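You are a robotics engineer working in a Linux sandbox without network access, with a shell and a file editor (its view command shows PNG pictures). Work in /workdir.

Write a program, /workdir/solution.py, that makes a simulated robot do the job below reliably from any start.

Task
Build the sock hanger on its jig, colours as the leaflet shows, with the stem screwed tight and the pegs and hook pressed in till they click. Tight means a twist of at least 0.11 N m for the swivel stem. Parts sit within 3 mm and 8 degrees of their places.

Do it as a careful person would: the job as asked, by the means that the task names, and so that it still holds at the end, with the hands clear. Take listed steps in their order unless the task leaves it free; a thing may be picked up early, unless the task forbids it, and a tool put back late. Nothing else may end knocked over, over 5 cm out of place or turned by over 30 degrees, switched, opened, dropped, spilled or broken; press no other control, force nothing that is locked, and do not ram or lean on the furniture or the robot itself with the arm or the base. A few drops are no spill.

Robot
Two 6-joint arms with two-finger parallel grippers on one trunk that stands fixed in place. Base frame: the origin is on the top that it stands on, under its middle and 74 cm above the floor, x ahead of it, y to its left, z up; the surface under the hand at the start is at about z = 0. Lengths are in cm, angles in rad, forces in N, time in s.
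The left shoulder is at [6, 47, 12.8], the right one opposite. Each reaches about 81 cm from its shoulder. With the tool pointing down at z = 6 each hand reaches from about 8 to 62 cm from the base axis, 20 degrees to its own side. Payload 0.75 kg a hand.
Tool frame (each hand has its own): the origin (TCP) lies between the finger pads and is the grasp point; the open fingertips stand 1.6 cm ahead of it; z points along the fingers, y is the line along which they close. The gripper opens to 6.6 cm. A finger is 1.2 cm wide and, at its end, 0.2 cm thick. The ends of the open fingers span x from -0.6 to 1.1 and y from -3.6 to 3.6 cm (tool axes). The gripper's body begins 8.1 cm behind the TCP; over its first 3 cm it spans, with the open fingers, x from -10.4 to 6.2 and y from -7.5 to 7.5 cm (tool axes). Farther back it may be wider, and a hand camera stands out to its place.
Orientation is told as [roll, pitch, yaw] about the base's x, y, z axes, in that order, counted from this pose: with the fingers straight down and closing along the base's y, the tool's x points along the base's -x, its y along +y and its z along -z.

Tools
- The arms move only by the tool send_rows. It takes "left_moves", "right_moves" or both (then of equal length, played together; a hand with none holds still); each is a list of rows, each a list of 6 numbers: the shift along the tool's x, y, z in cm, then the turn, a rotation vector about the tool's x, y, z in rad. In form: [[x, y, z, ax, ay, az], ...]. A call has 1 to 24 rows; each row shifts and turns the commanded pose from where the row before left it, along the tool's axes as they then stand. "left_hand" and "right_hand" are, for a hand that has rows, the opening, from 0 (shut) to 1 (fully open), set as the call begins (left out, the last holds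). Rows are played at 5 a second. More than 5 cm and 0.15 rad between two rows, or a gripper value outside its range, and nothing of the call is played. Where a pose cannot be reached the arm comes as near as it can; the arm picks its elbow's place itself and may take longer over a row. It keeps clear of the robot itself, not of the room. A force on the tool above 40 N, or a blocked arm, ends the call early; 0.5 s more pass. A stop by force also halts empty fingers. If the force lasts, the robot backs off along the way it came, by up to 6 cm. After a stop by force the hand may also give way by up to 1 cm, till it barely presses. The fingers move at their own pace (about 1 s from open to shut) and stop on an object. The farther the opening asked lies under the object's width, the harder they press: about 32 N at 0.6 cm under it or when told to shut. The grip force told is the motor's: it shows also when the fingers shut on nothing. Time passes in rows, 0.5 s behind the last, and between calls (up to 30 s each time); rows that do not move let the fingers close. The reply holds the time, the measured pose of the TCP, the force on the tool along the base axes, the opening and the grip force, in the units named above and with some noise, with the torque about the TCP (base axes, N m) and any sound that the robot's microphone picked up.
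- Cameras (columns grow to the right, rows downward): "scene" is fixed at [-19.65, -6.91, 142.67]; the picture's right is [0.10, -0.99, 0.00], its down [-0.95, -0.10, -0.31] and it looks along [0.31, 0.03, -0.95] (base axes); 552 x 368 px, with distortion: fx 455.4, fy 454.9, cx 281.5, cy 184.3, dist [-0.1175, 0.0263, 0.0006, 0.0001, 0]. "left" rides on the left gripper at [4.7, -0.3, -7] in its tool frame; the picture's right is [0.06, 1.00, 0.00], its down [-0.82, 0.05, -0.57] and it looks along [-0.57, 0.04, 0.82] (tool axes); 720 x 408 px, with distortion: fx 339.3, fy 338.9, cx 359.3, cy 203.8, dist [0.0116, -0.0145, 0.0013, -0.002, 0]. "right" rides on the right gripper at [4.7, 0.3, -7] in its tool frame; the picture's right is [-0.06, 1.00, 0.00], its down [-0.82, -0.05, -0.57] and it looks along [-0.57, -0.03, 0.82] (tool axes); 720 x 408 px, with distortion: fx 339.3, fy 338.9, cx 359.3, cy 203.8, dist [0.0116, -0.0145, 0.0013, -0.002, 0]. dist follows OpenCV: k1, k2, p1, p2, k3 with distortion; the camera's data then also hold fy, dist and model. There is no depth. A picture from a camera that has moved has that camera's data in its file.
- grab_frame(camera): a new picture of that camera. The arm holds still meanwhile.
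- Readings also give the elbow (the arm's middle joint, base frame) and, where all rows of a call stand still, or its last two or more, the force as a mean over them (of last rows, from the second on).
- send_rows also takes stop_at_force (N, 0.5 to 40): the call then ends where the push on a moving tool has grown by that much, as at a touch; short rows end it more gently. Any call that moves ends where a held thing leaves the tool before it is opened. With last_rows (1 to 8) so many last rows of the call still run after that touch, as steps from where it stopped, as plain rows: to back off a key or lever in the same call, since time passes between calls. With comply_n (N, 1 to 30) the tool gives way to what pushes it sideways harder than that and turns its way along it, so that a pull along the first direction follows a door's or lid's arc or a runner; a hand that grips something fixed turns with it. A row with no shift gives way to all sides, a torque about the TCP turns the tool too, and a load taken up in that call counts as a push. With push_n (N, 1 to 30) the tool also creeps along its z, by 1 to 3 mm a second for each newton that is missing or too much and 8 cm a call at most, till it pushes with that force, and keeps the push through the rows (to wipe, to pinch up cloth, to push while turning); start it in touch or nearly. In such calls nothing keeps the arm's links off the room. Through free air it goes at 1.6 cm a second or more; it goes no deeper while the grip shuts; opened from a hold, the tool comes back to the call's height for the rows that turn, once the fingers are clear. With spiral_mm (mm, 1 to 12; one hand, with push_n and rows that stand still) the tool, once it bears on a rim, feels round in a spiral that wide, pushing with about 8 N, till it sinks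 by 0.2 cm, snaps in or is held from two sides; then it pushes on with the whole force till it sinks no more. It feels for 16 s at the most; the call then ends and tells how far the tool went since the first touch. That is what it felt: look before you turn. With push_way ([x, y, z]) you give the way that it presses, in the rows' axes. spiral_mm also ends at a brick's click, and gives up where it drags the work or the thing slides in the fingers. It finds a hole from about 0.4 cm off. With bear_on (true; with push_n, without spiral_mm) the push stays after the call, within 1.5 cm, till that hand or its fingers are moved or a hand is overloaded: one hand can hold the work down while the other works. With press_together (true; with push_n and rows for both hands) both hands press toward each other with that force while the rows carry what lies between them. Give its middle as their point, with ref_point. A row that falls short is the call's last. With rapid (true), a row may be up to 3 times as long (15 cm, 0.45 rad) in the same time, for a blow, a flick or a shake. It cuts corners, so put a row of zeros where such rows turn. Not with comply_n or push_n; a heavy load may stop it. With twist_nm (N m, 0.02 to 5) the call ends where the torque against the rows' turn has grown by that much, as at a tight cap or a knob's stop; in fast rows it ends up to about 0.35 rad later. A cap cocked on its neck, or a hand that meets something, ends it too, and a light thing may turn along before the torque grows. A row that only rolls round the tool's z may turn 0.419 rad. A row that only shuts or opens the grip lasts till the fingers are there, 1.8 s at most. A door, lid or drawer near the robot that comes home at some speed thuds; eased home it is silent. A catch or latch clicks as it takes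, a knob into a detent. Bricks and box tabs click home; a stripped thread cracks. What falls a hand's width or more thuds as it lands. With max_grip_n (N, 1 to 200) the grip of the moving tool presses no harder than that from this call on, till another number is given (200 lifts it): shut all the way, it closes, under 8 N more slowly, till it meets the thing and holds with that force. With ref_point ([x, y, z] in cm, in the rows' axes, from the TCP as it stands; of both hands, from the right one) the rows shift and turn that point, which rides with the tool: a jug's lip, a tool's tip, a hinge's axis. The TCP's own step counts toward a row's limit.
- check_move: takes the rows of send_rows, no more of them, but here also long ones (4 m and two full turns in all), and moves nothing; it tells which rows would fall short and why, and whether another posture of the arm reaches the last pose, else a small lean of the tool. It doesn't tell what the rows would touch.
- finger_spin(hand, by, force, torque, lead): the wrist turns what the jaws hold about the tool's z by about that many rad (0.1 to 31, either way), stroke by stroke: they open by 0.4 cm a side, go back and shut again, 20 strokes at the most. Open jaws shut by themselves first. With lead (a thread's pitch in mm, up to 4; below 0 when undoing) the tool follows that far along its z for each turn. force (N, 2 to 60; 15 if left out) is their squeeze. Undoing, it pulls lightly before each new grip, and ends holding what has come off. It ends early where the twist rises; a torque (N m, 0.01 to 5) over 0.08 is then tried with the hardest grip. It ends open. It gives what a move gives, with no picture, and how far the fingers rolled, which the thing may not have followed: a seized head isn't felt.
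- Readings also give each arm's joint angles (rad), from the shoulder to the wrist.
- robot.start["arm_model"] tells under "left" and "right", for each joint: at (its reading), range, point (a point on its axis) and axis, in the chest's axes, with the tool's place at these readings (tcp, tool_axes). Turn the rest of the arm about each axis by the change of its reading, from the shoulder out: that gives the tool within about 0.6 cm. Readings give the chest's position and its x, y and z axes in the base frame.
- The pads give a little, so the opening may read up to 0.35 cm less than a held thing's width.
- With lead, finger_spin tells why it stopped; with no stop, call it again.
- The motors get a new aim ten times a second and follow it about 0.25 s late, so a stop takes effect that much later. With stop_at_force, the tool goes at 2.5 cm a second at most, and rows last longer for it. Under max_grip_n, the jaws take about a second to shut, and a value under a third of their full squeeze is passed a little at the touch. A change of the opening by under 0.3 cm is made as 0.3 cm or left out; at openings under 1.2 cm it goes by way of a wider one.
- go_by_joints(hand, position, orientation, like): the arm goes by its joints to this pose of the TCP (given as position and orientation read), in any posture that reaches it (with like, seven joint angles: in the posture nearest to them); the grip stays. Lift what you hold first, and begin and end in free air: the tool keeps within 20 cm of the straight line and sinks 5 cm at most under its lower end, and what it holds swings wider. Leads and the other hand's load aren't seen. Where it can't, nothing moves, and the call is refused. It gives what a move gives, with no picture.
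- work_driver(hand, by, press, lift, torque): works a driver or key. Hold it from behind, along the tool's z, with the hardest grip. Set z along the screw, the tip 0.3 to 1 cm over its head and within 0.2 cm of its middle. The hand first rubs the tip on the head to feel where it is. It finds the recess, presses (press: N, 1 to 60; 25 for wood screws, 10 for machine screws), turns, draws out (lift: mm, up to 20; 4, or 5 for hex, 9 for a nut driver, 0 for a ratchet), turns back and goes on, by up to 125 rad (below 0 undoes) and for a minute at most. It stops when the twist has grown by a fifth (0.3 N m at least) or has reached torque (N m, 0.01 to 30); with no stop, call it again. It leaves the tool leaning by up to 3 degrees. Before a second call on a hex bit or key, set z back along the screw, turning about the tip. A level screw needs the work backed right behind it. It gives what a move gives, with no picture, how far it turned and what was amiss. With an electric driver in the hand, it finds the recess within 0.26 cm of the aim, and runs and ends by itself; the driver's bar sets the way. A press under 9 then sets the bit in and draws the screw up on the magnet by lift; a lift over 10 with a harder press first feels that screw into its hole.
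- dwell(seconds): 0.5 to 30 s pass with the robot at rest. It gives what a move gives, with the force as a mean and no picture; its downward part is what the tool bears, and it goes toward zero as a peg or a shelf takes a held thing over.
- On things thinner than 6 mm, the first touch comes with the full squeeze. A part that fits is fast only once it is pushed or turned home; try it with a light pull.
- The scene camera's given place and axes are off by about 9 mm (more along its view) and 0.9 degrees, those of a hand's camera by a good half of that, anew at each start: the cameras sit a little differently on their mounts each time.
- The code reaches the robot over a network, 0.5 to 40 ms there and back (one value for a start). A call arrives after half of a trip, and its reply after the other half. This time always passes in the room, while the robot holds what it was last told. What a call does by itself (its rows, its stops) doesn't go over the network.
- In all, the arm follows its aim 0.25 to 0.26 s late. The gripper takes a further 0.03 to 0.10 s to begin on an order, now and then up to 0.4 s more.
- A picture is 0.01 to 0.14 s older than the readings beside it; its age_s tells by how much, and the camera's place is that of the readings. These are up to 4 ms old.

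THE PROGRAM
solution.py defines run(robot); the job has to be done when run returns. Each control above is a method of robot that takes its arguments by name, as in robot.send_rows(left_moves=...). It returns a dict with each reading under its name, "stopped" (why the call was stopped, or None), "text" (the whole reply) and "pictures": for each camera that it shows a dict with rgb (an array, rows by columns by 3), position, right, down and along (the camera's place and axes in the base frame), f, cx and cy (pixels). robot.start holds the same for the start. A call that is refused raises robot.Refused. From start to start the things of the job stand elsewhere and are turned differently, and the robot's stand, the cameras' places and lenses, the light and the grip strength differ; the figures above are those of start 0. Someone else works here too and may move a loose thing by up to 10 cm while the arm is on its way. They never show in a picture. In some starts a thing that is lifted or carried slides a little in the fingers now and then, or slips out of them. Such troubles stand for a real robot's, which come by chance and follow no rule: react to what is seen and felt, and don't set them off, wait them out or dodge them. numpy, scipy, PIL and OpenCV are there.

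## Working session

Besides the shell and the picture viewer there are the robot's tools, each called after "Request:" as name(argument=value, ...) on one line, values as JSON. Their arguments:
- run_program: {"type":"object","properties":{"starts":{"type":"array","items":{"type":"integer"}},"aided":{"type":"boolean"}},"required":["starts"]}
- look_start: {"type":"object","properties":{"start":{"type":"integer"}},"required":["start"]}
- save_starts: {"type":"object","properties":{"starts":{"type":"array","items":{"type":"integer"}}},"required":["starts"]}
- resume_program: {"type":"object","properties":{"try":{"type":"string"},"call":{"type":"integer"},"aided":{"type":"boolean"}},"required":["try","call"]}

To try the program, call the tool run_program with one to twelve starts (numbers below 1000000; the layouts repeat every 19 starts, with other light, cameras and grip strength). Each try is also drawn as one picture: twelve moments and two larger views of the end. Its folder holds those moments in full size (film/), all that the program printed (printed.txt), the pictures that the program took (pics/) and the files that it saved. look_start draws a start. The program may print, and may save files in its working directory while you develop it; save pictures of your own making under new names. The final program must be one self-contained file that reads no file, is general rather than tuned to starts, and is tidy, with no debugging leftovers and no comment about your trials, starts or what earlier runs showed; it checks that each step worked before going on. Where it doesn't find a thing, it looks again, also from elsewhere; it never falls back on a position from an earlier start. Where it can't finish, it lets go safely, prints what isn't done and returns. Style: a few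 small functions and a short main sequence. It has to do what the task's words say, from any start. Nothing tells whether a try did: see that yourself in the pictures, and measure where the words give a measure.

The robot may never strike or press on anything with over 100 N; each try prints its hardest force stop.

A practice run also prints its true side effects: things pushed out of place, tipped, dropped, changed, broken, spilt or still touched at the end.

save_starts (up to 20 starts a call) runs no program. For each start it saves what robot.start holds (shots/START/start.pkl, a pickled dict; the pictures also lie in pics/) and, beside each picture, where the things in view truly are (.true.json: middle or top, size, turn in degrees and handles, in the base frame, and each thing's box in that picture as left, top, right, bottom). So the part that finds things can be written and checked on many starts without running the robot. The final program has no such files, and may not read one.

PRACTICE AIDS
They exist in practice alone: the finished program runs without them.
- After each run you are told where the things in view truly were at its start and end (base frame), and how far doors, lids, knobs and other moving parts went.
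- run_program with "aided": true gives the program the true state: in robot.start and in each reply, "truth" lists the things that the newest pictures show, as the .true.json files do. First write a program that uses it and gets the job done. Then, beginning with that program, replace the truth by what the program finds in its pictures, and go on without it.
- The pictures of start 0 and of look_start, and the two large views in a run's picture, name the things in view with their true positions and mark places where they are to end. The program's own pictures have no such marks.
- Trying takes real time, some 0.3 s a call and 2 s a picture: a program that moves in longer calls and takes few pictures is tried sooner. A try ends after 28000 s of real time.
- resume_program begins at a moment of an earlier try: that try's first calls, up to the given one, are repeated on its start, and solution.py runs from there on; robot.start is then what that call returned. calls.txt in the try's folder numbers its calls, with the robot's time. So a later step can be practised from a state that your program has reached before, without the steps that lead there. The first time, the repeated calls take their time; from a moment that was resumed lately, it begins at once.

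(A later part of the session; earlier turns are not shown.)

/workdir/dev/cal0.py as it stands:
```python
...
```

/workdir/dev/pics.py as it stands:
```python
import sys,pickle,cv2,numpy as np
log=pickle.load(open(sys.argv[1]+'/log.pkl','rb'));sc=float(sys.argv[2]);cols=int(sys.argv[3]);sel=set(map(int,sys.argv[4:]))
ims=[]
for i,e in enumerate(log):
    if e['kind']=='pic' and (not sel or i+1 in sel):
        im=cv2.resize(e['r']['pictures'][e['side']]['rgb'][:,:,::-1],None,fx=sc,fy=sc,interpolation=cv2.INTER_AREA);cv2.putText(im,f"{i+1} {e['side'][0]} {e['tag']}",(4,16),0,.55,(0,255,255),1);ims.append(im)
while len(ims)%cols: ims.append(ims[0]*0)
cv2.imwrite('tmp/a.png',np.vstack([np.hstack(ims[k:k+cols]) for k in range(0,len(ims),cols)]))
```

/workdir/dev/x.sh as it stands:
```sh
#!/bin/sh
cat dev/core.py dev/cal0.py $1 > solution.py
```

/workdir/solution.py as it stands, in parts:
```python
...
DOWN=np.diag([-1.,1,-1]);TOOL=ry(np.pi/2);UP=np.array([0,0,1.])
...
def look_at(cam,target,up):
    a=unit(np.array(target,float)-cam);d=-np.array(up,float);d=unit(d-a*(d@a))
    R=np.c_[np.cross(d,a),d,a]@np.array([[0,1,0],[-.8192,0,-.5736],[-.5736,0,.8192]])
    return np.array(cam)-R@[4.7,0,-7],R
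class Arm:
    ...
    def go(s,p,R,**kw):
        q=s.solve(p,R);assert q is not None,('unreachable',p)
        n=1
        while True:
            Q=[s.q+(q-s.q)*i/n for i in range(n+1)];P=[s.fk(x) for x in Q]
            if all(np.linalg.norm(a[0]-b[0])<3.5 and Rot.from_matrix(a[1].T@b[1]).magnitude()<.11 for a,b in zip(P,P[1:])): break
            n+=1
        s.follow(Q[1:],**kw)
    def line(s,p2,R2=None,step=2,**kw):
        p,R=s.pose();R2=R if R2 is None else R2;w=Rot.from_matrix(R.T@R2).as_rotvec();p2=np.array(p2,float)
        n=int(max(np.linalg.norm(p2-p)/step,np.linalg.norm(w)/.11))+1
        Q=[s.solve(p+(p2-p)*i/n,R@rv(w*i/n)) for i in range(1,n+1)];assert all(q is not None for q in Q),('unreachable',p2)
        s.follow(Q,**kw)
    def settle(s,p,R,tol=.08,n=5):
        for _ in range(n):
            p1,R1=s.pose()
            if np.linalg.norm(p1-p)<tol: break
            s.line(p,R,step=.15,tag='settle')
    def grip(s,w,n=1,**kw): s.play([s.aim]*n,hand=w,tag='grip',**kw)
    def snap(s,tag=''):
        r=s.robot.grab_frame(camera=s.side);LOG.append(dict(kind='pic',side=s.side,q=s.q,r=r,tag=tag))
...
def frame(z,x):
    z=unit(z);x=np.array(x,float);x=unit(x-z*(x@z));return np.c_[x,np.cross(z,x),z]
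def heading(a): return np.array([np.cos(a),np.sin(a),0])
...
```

```bash
cd /workdir; d=$(ls -d runs/*|tail -1); cut -c1-210 $d/out.txt | sed 's/lag \[[^]]*\]//'; python3 dev/pics.py $d .55 4
```

```text
1 1.8 right  [ 28.02 -29.99  29.94]  F [2.2, 2.5, 3.0] w 6.61 0.1  
2 3.9 left  [18.08 23.96 26.09]  F [1.3, -2.3, 2.3] w 6.61 0.0  
3 7.2 left  [13.46 27.07 16.17]  F [1.9, -2.1, 1.0] w 4.0 0.1  
4 9.2 left  [13.61 26.87  5.96]  F [-0.4, -0.3, 1.6] w 4.0 0.1  
5 10.3 left settle [13.76 26.98  6.21]  F [1.1, -3.0, -1.0] w 4.0 0.1  
6 11.2 left settle [13.59 27.15  6.07]  F [0.9, 0.1, 1.4] w 4.0 0.1  
7 12.4 left settle [13.57 27.1   5.97]  F [-0.7, 2.7, -1.2] w 4.0 0.0  
8 13.5 left settle [13.66 26.9   6.31]  F [-0.3, 1.5, -2.3] w 4.0 0.1  
9 14.6 left settle [13.59 26.98  6.06]  F [-0.9, 2.3, -0.5] w 4.0 0.2  
10 pic left pre []
11 16.8 left  [13.68 26.87  2.13]  F [0.7, -1.4, 1.5] w 4.0 0.1  
12 17.7 left settle [13.74 27.1   2.17]  F [1.5, -3.0, -0.4] w 4.0 0.0  
13 18.9 left settle [13.66 26.9   2.15]  F [1.8, -1.7, -0.1] w 4.0 0.1  
14 19.8 left settle [13.56 27.1   2.14]  F [0.1, 0.8, -0.5] w 4.0 0.0  
15 20.7 left settle [13.71 26.92  2.  ]  F [0.2, 0.1, -0.3] w 4.0 0.0  
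16 21.9 left settle [13.52 27.13  2.22]  F [0.0, 1.1, -2.4] w 4.0 0.1  
17 pic left at []
18 23.0 left grip [13.53 27.07  2.3 ]  F [1.2, 0.4, -0.7] w 2.23 32.0  
19 pic left shut []
20 25.0 left  [13.66 27.15 14.1 ]  F [0.4, 0.4, -2.4] w 2.23 32.2  
21 31.7 left  [ 9.03 15.67 13.96]  F [0.1, 3.8, -0.9] w 2.23 32.2  
22 33.4 left  [ 9.03 15.69  4.29]  F [0.6, 0.3, 2.3] w 2.23 32.5  
23 35.2 left  [ 9.01 15.74  2.03]  F [-0.5, -0.1, 1.1] w 0.0 25.0 stopped in row 7 (left hand): the held thing left the tool; the commanded pose is now the measured one ['stopped in row 7
24 36.3 left settle [ 9.   15.94  2.05]  F [1.0, -3.8, -1.2] w 0.0 24.5  
25 37.5 left settle [ 8.99 15.92  2.16]  F [-0.2, 0.6, -2.2] w 0.0 25.6  
26 38.4 left settle [ 9.02 15.62  2.3 ]  F [0.1, 1.2, -0.7] w 0.0 25.3  
27 39.5 left settle [ 9.02 15.58  2.23]  F [1.0, -2.3, -0.4] w 0.0 25.5  
28 40.6 left settle [ 8.93 15.93  2.18]  F [-0.1, -2.3, 1.3] w 0.0 24.9  
29 pic left down []
30 42.0 left grip [ 8.91 16.07  2.15]  F [0.2, 0.5, 0.3] w 4.0 0.0  
31 pic left free []
32 44.2 left  [ 9.11 15.09  4.8 ]  F [-0.7, 4.7, 0.2] w 4.0 0.1  
33 45.3 left settle [ 8.9  15.16  4.65]  F [1.1, -5.4, -1.7] w 4.0 0.0  
34 46.4 left settle [ 8.97 15.18  4.85]  F [-0.4, -4.3, -2.3] w 4.0 0.1  
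35 pic left pre []
36 48.2 left  [ 9.04 14.98  2.09]  F [-0.5, -1.4, 1.4] w 4.0 0.1  
37 49.3 left settle [ 8.97 15.16  1.83]  F [-0.6, -1.1, 1.7] w 4.0 0.0  
38 pic left at []
39 50.5 left grip [ 8.92 15.21  1.79]  F [0.1, -0.2, 0.6] w 0.0 25.4  
40 pic left shut []
in hand [ 0.64 -0.01  0.77] [-0.21  0.    0.37]
41 53.0 left  [ 9.13 15.32 17.61]  F [-0.2, 0.2, -2.3] w 0.0 24.7  
42 pic left lifted []
43 62.4 right  [20.23 -3.07 16.39]  F [0.9, 0.0, 1.2] w 6.61 0.0  
44 66.3 left  [26.45  4.73 20.05]  F [1.5, -3.4, 0.8] w 0.0 25.1  
45 67.4 left  [26.8   4.6  17.18]  F [1.5, 0.3, 2.0] w 0.0 25.1  
46 68.6 left settle [26.38  4.53 16.95]  F [1.3, -1.5, 1.4] w 0.0 24.3  
47 69.7 left settle [26.59  4.7  16.92]  F [0.8, -0.6, -0.2] w 0.0 24.8  
48 70.8 left settle [26.7   4.76 16.96]  F [0.6, 1.3, -1.6] w 0.0 25.5  
49 72.0 left settle [26.55  4.47 17.16]  F [-0.4, 0.5, -1.3] w 0.0 25.0  
50 73.1 left settle [26.42  4.55 17.22]  F [0.4, -1.6, -1.8] w 0.0 25.1  
51 pic left hover []
52 pic right hover []
53 76.1 left  [26.56  4.51 12.13]  F [0.4, -0.8, 1.5] w 0.0 24.8  
54 pic left in []
55 pic right in []
56 77.3 left grip [26.58  4.6  11.99]  F [0.6, 0.9, 0.5] w 4.0 0.1  
57 pic right released []
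58 78.5 left  [26.82  4.74 15.58]  F [0.6, 0.8, -3.1] w 4.0 0.1  
59 pic right up []
60 80.8 left  [26.51  4.15 14.52]  F [-3.0, 5.5, -2.1] w 0.81 0.0  
61 82.8 left settle [26.84  3.83 14.03]  F [-2.3, 4.8, -1.4] w 0.81 0.1  
62 84.1 left settle [26.91  4.29 13.52]  F [1.8, -2.2, 1.3] w 0.81 0.1  
63 85.4 left settle [26.9   4.1  13.69]  F [-0.1, -2.0, -1.5] w 0.81 0.0  
64 86.3 left settle [26.89  4.21 13.96]  F [-0.9, 2.5, -2.6] w 0.81 0.1  
65 87.5 left settle [27.    3.99 13.83]  F [2.6, -5.4, 0.5] w 0.81 0.0  
66 pic right above []
67 88.4 left press [27.    3.99 12.75]  F [2.1, -5.7, 0.8] w 0.81 0.0  
68 89.4 left press [27.06  3.98 12.54]  F [0.9, -3.1, 1.3] w 0.81 0.2  
69 90.3 left press [27.08  3.93 12.34]  F [0.3, -2.1, 2.4] w 0.81 0.1  
70 91.2 left press [27.07  4.   11.95]  F [1.0, -2.7, 1.2] w 0.81 0.1  
71 pic right press []
72 92.2 left press [27.11  3.93 11.77]  F [0.3, -0.2, 2.4] w 0.81 0.1  
73 93.1 left press [27.07  4.01 11.41]  F [0.6, -1.6, 1.5] w 0.81 0.0  
74 94.1 left press [27.11  3.92 11.05]  F [0.5, -1.6, 1.8] w 0.81 0.0  
75 95.0 left press [27.13  3.88 10.68]  F [0.0, -1.4, 0.7] w 0.81 0.1  
76 pic right press []
77 96.0 left press [27.12  3.87 10.27]  F [0.1, -0.1, 0.9] w 0.81 0.1  
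78 96.9 left press [27.15  3.84  9.82]  F [0.9, -1.5, 3.3] w 0.81 0.1  
79 97.8 left press [27.19  3.76  9.79]  F [0.1, -0.5, 10.6] w 0.78 0.1  
80 98.8 left press [27.19  3.76  9.77]  F [0.1, 0.7, 12.0] w 0.78 0.1  
81 pic right press []
82 99.7 left press [27.19  3.76  9.77]  F [-2.2, 3.0, 15.4] w 0.75 0.0  
83 100.7 left press [27.17  3.76  9.76]  F [-2.9, 5.1, 19.6] w 0.75 0.2  
84 101.6 left press [27.17  3.75  9.75]  F [-3.4, 6.8, 24.0] w 0.72 0.1  
```

View /workdir/tmp/a.png

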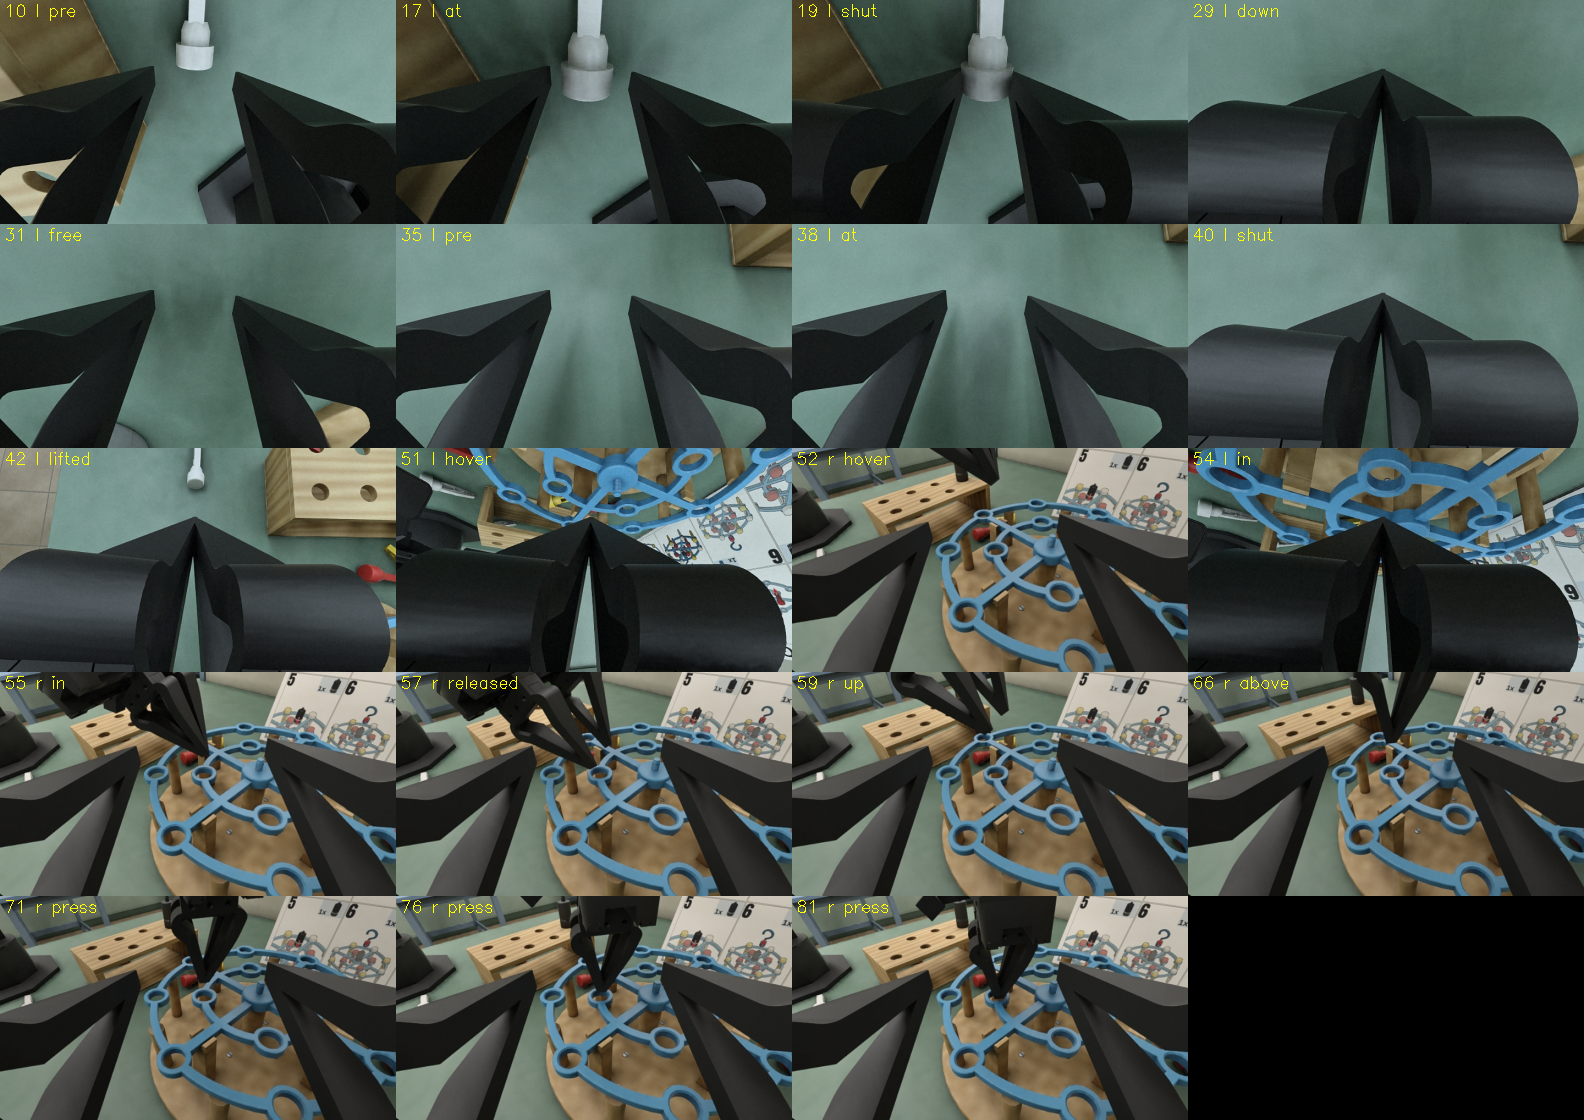

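```bash
cd /workdir; cat > dev/e6.py <<'E'
def peg_truth(r,near):
    P=[t for t in r['truth'] if t['name']=='hanging peg'];return min(P,key=lambda t:np.linalg.norm(np.array(t['centre'][:2])-near[:2]))
def job(robot,L,R):
    R.go([28,-30,30],DOWN);L.go([18,24,26],DOWN)
    h=heading(np.radians(-103));ax=h*.99-UP*.139;top=np.array([12.9,23.8,.8])-3.8*ax
    Rt=frame(-UP,h);head=top+.7*ax;g=np.array([.2,0,.9]);p=head-Rt@g
    L.go(p+UP*14,Rt,hand=4);L.line(p+UP*4,Rt);L.settle(p+UP*4,Rt,n=2)
    L.line(p,Rt,step=.6);L.settle(p,Rt,n=2);L.grip(0);L.snap('shut')
    L.line(p+UP*12);L.snap('lifted')
    h=heading(np.radians(90));ax=h*.99-UP*.139;head=np.array([9,16,1.28]);top=head-.7*ax;Rt=frame(-UP,h);p=head-Rt@g
    R.go(*look_at(np.array([16,0,14.]),head+[0,1,-1],UP))
    L.go(p+UP*12,Rt);L.snap('carried');L.line(p+UP*2,Rt);L.snap('2cm');R.snap('2cm')
    for z in (1,.6,.3,.1,-.1,-.3,-.6):
        L.line(p+UP*z,Rt,step=.2);L.snap(str(z));R.snap(str(z))
E
dev/x.sh dev/e6.py; sed -i "s/t\['centre'\]\[2\]>1.5/(t['centre'][2]>1.5 or t['centre'][0]<11)/" solution.py
```

```text
(no output)
```

Request:
run_program(starts=[0], aided=true)

```text
start 0: the program ran to its end; ended at 42 s after 41 calls; force stops 1, the hardest at 45 N; side effects: sh peg2 is still touched; sh ring is still touched; picture: runs/010_start0/film.png
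truly, at the start (base frame, cm): hanging peg middle [43.4, 34.9, 0.8], turned -92.0 degrees; hanging peg middle [13.0, -24.4, 0.8], turned -22.0 degrees; hanging peg middle [12.9, 23.8, 0.8], turned -103.0 degrees; hanging peg middle [21.0, -35.3, 0.8], turned 23.0 degrees; hanging peg middle [31.4, -16.2, 0.9], turned -49.0 degrees; hanging peg middle [39.8, 18.0, 0.8], turned 131.0 degrees; hanging peg middle [42.5, -25.7, 0.8], turned 87.0 degrees; hanging peg middle [43.9, 30.4, 0.8], turned -122.0 degrees; hanging peg middle [26.2, 35.1, 0.8], turned -19.0 degrees; hanging peg middle [38.6, -16.4, 0.8], turned -126.0 degrees; hanging peg middle [36.3, 16.3, 0.9], turned -56.0 degrees; hanging peg middle [14.0, -12.8, 0.8], turned -29.0 degrees; swivel stem middle [38.7, 28.0, 10.5], turned -88.0 degrees; swivel hook middle [37.8, -27.0, 12.1], turned -90.0 degrees; hanger ring middle [31.0, 0.0, 8.9], turned -90.0 degrees; peg stand middle [29.5, -27.0, 4.3], turned -90.0 degrees
truly, at the end (base frame, cm): hanging peg middle [43.4, 34.9, 0.8], turned -92.0 degrees; hanging peg middle [13.0, -24.4, 0.8], turned -22.0 degrees; hanging peg middle [9.0, 19.6, 0.9], turned 61.0 degrees; hanging peg middle [21.0, -35.3, 0.8], turned 23.0 degrees; hanging peg middle [39.8, 18.0, 0.8], turned 131.0 degrees; hanging peg middle [43.9, 30.4, 0.8], turned -122.0 degrees; hanging peg middle [26.2, 35.1, 0.8], turned -19.0 degrees; hanging peg middle [38.6, -16.4, 0.8], turned -126.0 degrees; hanging peg middle [36.3, 16.3, 0.9], turned -56.0 degrees; hanging peg middle [14.0, -12.8, 0.8], turned -29.0 degrees; swivel stem middle [38.7, 28.0, 10.5], turned -88.0 degrees; swivel hook middle [37.8, -27.0, 12.1], turned -90.0 degrees; hanger ring middle [30.9, 0.0, 8.9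], turned -90.0 degrees; peg stand middle [30.4, 27.7, 4.3], turned -88.0 degrees; peg stand middle [29.5, -27.0, 4.3], turned -90.0 degrees
```

```bash
cd /workdir; d=$(ls -d runs/*|tail -1); cut -c1-160 $d/out.txt | sed 's/lag \[[^]]*\]//' | grep -v "pic right"| tail -n +9; python3 dev/pics.py $d .55 4
```

```text
9 16.0 left settle [13.55 27.06  1.98]  F [-0.6, 1.8, -0.7] w 4.0 0.0  
10 17.1 left grip [13.61 26.98  1.98]  F [-0.5, 0.9, -0.3] w 2.23 32.4  
11 pic left shut []
12 19.3 left  [13.51 27.39 14.21]  F [-0.2, 0.3, -3.1] w 2.23 32.0  
13 pic left lifted [('hanging peg', [12.8, 24.1, 13.1], 82, -123.0)]
14 24.3 right  [14.22  3.78 18.62]  F [-1.0, 1.7, 2.8] w 6.61 0.0 stopped in row 23 (right hand): the force on the tool passed its limit 
15 31.0 left  [ 8.99 15.77 13.51]  F [-1.1, 3.6, -1.9] w 2.23 32.2  ['stops so far: 1, the hardest at 45 N']
16 pic left carried [('hanging peg', [9.0, 19.5, 12.4], 83, 66.0)]
17 32.7 left  [ 8.82 15.57  4.35]  F [0.7, -0.3, 2.3] w 2.23 32.2  ['stops so far: 1, the hardest at 45 N']
18 pic left 2cm [('hanging peg', [8.9, 19.3, 3.2], 82, 67.0)]
20 34.9 left  [ 9.26 15.77  3.06]  F [0.4, -1.3, 1.7] w 2.23 32.4  ['stops so far: 1, the hardest at 45 N']
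21 pic left 1 [('hanging peg', [9.3, 19.5, 1.9], 82, 71.0)]
23 36.1 left  [ 8.89 15.76  2.78]  F [1.7, -1.5, 1.6] w 2.23 31.6  ['stops so far: 1, the hardest at 45 N']
24 pic left 0.6 [('hanging peg', [8.9, 19.5, 1.7], 82, 69.0)]
26 37.3 left  [ 8.96 15.78  2.45]  F [0.3, 0.1, 1.9] w 2.23 32.0  ['stops so far: 1, the hardest at 45 N']
27 pic left 0.3 [('hanging peg', [9.0, 19.5, 1.3], 82, 66.0)]
29 38.3 left  [ 9.11 15.87  2.32]  F [0.5, -1.0, 1.1] w 2.23 31.9  ['stops so far: 1, the hardest at 45 N']
30 pic left 0.1 [('hanging peg', [9.1, 19.6, 1.2], 83, 67.0)]
32 39.5 left  [ 9.04 15.86  2.08]  F [0.9, -0.1, 1.2] w 2.23 32.2  ['stops so far: 1, the hardest at 45 N']
33 pic left -0.1 [('hanging peg', [9.1, 19.6, 1.0], 83, 67.0)]
35 40.7 left  [ 8.96 15.85  1.99]  F [1.8, -0.6, 8.5] w 2.23 31.9  ['stops so far: 1, the hardest at 45 N']
36 pic left -0.3 [('hanging peg', [9.0, 19.6, 0.9], 82, 71.0)]
38 42.1 left  [ 8.96 15.81  1.96]  F [0.3, 4.4, 16.1] w 2.23 32.1  ['stops so far: 1, the hardest at 45 N']
39 pic left -0.6 [('hanging peg', [9.0, 19.6, 0.9], 83, 61.0)]
```

View /workdir/tmp/a.png

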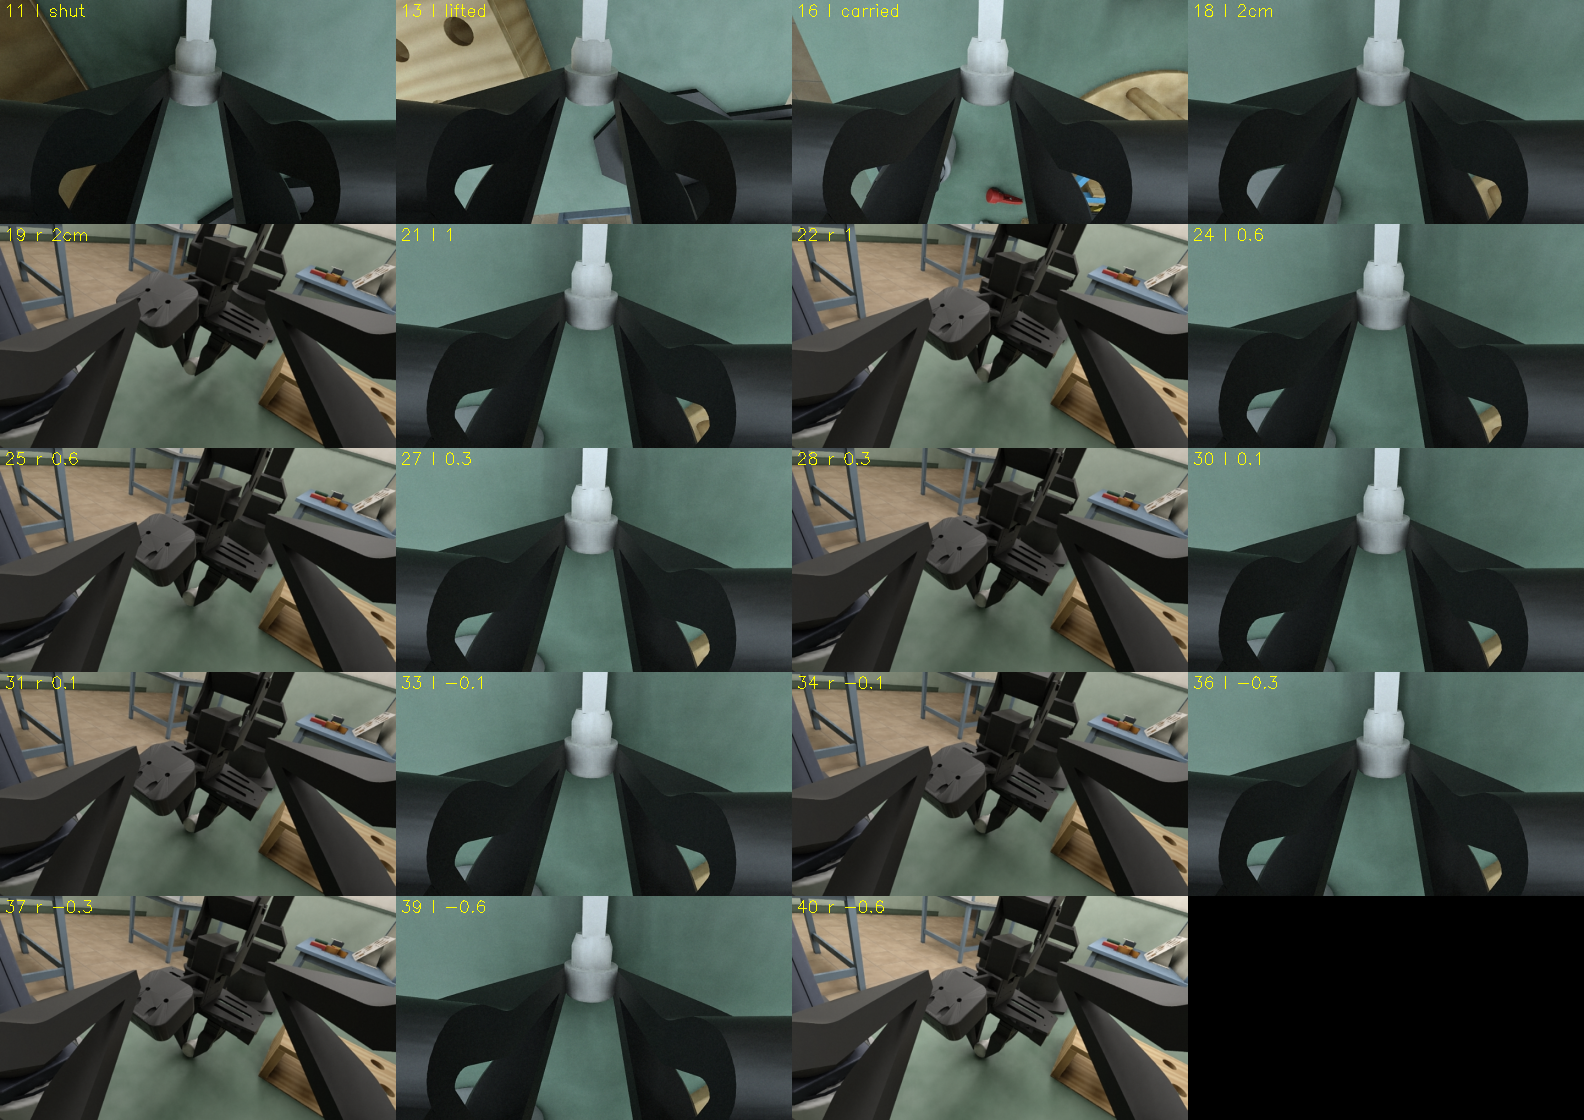

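```bash
cd /workdir; ls -la . dev runs; cat dev/core.py; cat dev/cal0.py; cat dev/x.sh
```

```text
.:
total 44
drwxr-xr-x  8 agent agent 4096 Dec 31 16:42 .
drwxr-xr-x 22 root  root  4096 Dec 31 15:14 ..
drwxr-xr-x  2 agent agent 4096 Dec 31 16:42 dev
drwxr-xr-x  2 agent agent 4096 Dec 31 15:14 pics
drwxr-xr-x 13 agent agent 4096 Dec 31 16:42 runs
drwxr-xr-x 21 agent agent 4096 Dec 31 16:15 shots
-rw-r--r--  1 agent agent 6478 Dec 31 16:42 solution.py
drwxr-xr-x  3 agent agent 4096 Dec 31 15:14 start0
drwxr-xr-x  2 agent agent 4096 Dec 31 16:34 tmp

dev:
total 76
drwxr-xr-x 2 agent agent 4096 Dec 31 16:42 .
drwxr-xr-x 8 agent agent 4096 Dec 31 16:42 ..
-rw-r--r-- 1 agent agent  350 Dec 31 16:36 cal0.py
-rw-r--r-- 1 agent agent 1382 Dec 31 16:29 calib0.py
-rw-r--r-- 1 agent agent 5184 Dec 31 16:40 core.py
-rw-r--r-- 1 agent agent 1170 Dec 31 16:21 e2.py
-rw-r--r-- 1 agent agent 1058 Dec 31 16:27 e3.py
-rw-r--r-- 1 agent agent 2117 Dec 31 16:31 e4.py
-rw-r--r-- 1 agent agent 1786 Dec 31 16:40 e5.py
-rw-r--r-- 1 agent agent  921 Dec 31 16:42 e6.py
-rw-r--r-- 1 agent agent 2158 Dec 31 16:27 errfit.py
-rw-r--r-- 1 agent agent 4120 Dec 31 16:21 kin.py
-rw-r--r-- 1 agent agent  593 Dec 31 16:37 pics.py
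-rw-r--r-- 1 agent agent 1111 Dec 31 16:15 sheet.py
-rw-r--r-- 1 agent agent 4619 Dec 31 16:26 vis0.py
-rwxr-xr-x 1 agent agent   55 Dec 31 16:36 x.sh

runs:
total 52
drwxr-xr-x 13 agent agent 4096 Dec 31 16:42 .
drwxr-xr-x  8 agent agent 4096 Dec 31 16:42 ..
drwxr-xr-x  3 agent agent 4096 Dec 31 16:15 002_start1
drwxr-xr-x  4 agent agent 4096 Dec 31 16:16 003_start0
drwxr-xr-x  4 agent agent 4096 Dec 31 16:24 004_start0
drwxr-xr-x  4 agent agent 4096 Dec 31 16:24 004_start2
drwxr-xr-x  4 agent agent 4096 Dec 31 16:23 004_start5
drwxr-xr-x  4 agent agent 4096 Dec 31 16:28 005_start0
drwxr-xr-x  4 agent agent 4096 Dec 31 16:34 006_start0
drwxr-xr-x  4 agent agent 4096 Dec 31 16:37 007_start0
drwxr-xr-x  4 agent agent 4096 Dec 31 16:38 008_start0
drwxr-xr-x  4 agent agent 4096 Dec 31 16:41 009_start0
drwxr-xr-x  4 agent agent 4096 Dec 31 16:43 010_start0
import numpy as np, pickle, cv2, contextlib
from scipy.spatial.transform import Rotation as Rot
np.set_printoptions(linewidth=200,suppress=True,precision=2)
def rx(a): c,s=np.cos(a),np.sin(a); return np.array([[1,0,0],[0,c,-s],[0,s,c]])
def ry(a): c,s=np.cos(a),np.sin(a); return np.array([[c,0,s],[0,1,0],[-s,0,c]])
def rz(a): c,s=np.cos(a),np.sin(a); return np.array([[c,-s,0],[s,c,0],[0,0,1]])
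def rv(v): return Rot.from_rotvec(v).as_matrix()
def unit(v): v=np.array(v,float); return v/np.linalg.norm(v)
DOWN=np.diag([-1.,1,-1]);TOOL=ry(np.pi/2);UP=np.array([0,0,1.])
LO=np.array([-3.,-1.75,.4,-2.98,.2,-2.98]);HI=np.array([3.,1.17,3.0,2.98,2.15,2.98])
BAND=np.array([.0045,.007,.007,.004,.004,.006])
LOG=[];WATCH=['hanging peg']
def look_at(cam,target,up):
    a=unit(np.array(target,float)-cam);d=-np.array(up,float);d=unit(d-a*(d@a))
    R=np.c_[np.cross(d,a),d,a]@np.array([[0,1,0],[-.8192,0,-.5736],[-.5736,0,.8192]])
    return np.array(cam)-R@[4.7,0,-7],R
class Arm:
    def __init__(s,robot,side,x):
        s.robot,s.side,s.sg=robot,side,(1 if side=='right' else -1)
        s.S=np.array([6,-47.*s.sg,12.8]);s.x=x
        s.read(robot.start);s.aim=s.q.copy();s.way=np.zeros(6)
    def fk(s,q):
        B=rz(s.sg*q[0])@ry(q[1]);C=B@ry(q[2]-np.pi/2);F=C@rx(s.sg*q[3])@ry(q[4])@rx(s.sg*q[5])
        return s.S+B@[6,0,30]+C@[30,0,0]+F@[20,0,0],F@TOOL
    def ik(s,p,R):
        w=np.array(p)-20*R[:,2]-s.S;h=np.arctan2(w[1],w[0]);r=np.hypot(w[0],w[1]);d=min(np.hypot(r,w[2]),60.59);a=np.hypot(6,30)
        q1=np.pi/2-np.arctan2(w[2],r)-np.arccos((a*a+d*d-900)/(2*a*d))-np.arctan(.2)
        q2=np.pi-np.arccos((a*a+900-d*d)/(2*a*30))+np.arctan(.2)
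        M=(rz(h)@ry(q1+q2-np.pi/2)).T@R@TOOL.T
        return np.array([s.sg*h,q1,q2,s.sg*np.arctan2(M[1,0],-M[2,0]),np.arccos(np.clip(M[0,0],-1,1)),s.sg*np.arctan2(M[0,1],M[0,2])])
    def pose(s,q=None):
        p,R=s.fk((s.q if q is None else q)+s.x[:6]);B=rv(s.x[9:12]);return s.S+B@(p-s.S)+s.x[6:9],B@R
    def solve(s,p,R):
        B=rv(s.x[9:12]);q=s.ik(s.S+B.T@(np.array(p)-s.S-s.x[6:9]),B.T@R)-s.x[:6]
        return q if np.all((q>LO)&(q<HI)) else None
    def read(s,r):
        s.r=r;s.q=s.ik(np.array(r[s.side+'_position']),Rot.from_euler('xyz',r[s.side+'_orientation']).as_matrix()@DOWN);s.width=r[s.side+'_width']
    def play(s,aims,hand=None,tag='',**kw):
        rows=[];p,R=s.fk(s.aim)
        for a in aims:
            p2,R2=s.fk(a);rows.append([*(R.T@(p2-p)).tolist(),*Rot.from_matrix(R.T@R2).as_rotvec().tolist()]);p,R=p2,R2
        if hand is not None: kw[s.side+'_hand']=min(hand/6.6,1)
        for i in range(0,len(rows),24):
            s.read(s.robot.send_rows(**{s.side+'_moves':rows[i:i+24]},**kw))
            if s.r['stopped']: break
        s.aim=aims[-1]
        if s.r['stopped'] or 'push_n' in kw: s.aim=s.q.copy();s.way*=0
        s.note(tag)
    def note(s,tag=''):
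        r=s.r;p,R=s.pose()
        extra=[l for l in r['text'].split('\n') if not any(l.startswith(k) for k in ('time_s','left_','right_','chest','left joints','right joints'))]
        LOG.append(dict(kind='move',side=s.side,q=s.q,aim=s.aim,r=r))
        print(len(LOG),r['time_s'],s.side,tag,p,'lag',((s.aim-s.q)*1000).round(),'F',r[s.side+'_wrist_force'],'w',s.width,r[s.side+'_grasp_force'],r['stopped'] or '',extra or '')
    def follow(s,path,hold=1,**kw):
        aims=[];lag=s.aim-s.q-BAND*s.way;q=s.q
        for q2 in path:
            s.way=np.clip(s.way+(q2-q)/.002,-1,1);aims.append(q2+lag+BAND*s.way);q=q2
        s.play(aims+aims[-1:]*hold,**kw)
    def go(s,p,R,**kw):
        q=s.solve(p,R);assert q is not None,('unreachable',p)
        n=1
        while True:
            Q=[s.q+(q-s.q)*i/n for i in range(n+1)];P=[s.fk(x) for x in Q]
            if all(np.linalg.norm(a[0]-b[0])<3.5 and Rot.from_matrix(a[1].T@b[1]).magnitude()<.11 for a,b in zip(P,P[1:])): break
            n+=1
        s.follow(Q[1:],**kw)
    def line(s,p2,R2=None,step=2,**kw):
        p,R=s.pose();R2=R if R2 is None else R2;w=Rot.from_matrix(R.T@R2).as_rotvec();p2=np.array(p2,float)
        n=int(max(np.linalg.norm(p2-p)/step,np.linalg.norm(w)/.11))+1
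        Q=[s.solve(p+(p2-p)*i/n,R@rv(w*i/n)) for i in range(1,n+1)];assert all(q is not None for q in Q),('unreachable',p2)
        s.follow(Q,**kw)
    def settle(s,p,R,tol=.08,n=5):
        for _ in range(n):
            p1,R1=s.pose()
            if np.linalg.norm(p1-p)<tol: break
            s.line(p,R,step=.15,tag='settle')
    def grip(s,w,n=1,**kw): s.play([s.aim]*n,hand=w,tag='grip',**kw)
    def snap(s,tag=''):
        r=s.robot.grab_frame(camera=s.side);LOG.append(dict(kind='pic',side=s.side,q=s.q,r=r,tag=tag))
        print(len(LOG),'pic',s.side,tag,[(t['name'],t['centre'],t['tilt'],t['yaw']) for t in r.get('truth',[]) if t['centre'][2]>1.5 and t['name'] in WATCH]);return r
def frame(z,x):
    z=unit(z);x=np.array(x,float);x=unit(x-z*(x@z));return np.c_[x,np.cross(z,x),z]
def heading(a): return np.array([np.cos(a),np.sin(a),0])
def run(robot):
    with open('out.txt','w') as f,contextlib.redirect_stdout(f):
        try: job(robot,Arm(robot,'left',np.array(XL)),Arm(robot,'right',np.array(XR)))
        finally: pickle.dump(LOG,open('log.pkl','wb'))
XL = [0.02015, -0.00276, 0.01364, -0.07488, -0.0331, 0.01463, -0.33788, -0.54817, -0.16871, 0.00343, -0.00525, -0.0002, -0.35046, 0.27356, -0.14354, 0.00708, -0.00345, -0.00092]
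XR = [-0.0029, -0.0024, -0.00129, 0.01401, 0.02707, 0.046, 0.51738, -0.20572, -0.13858, 0.00555, 0.00421, -3e-05, -0.18748, -0.17354, -0.25314, 0.00335, -0.00566, 0.00205]
#!/bin/sh
cat dev/core.py dev/cal0.py $1 > solution.py
```

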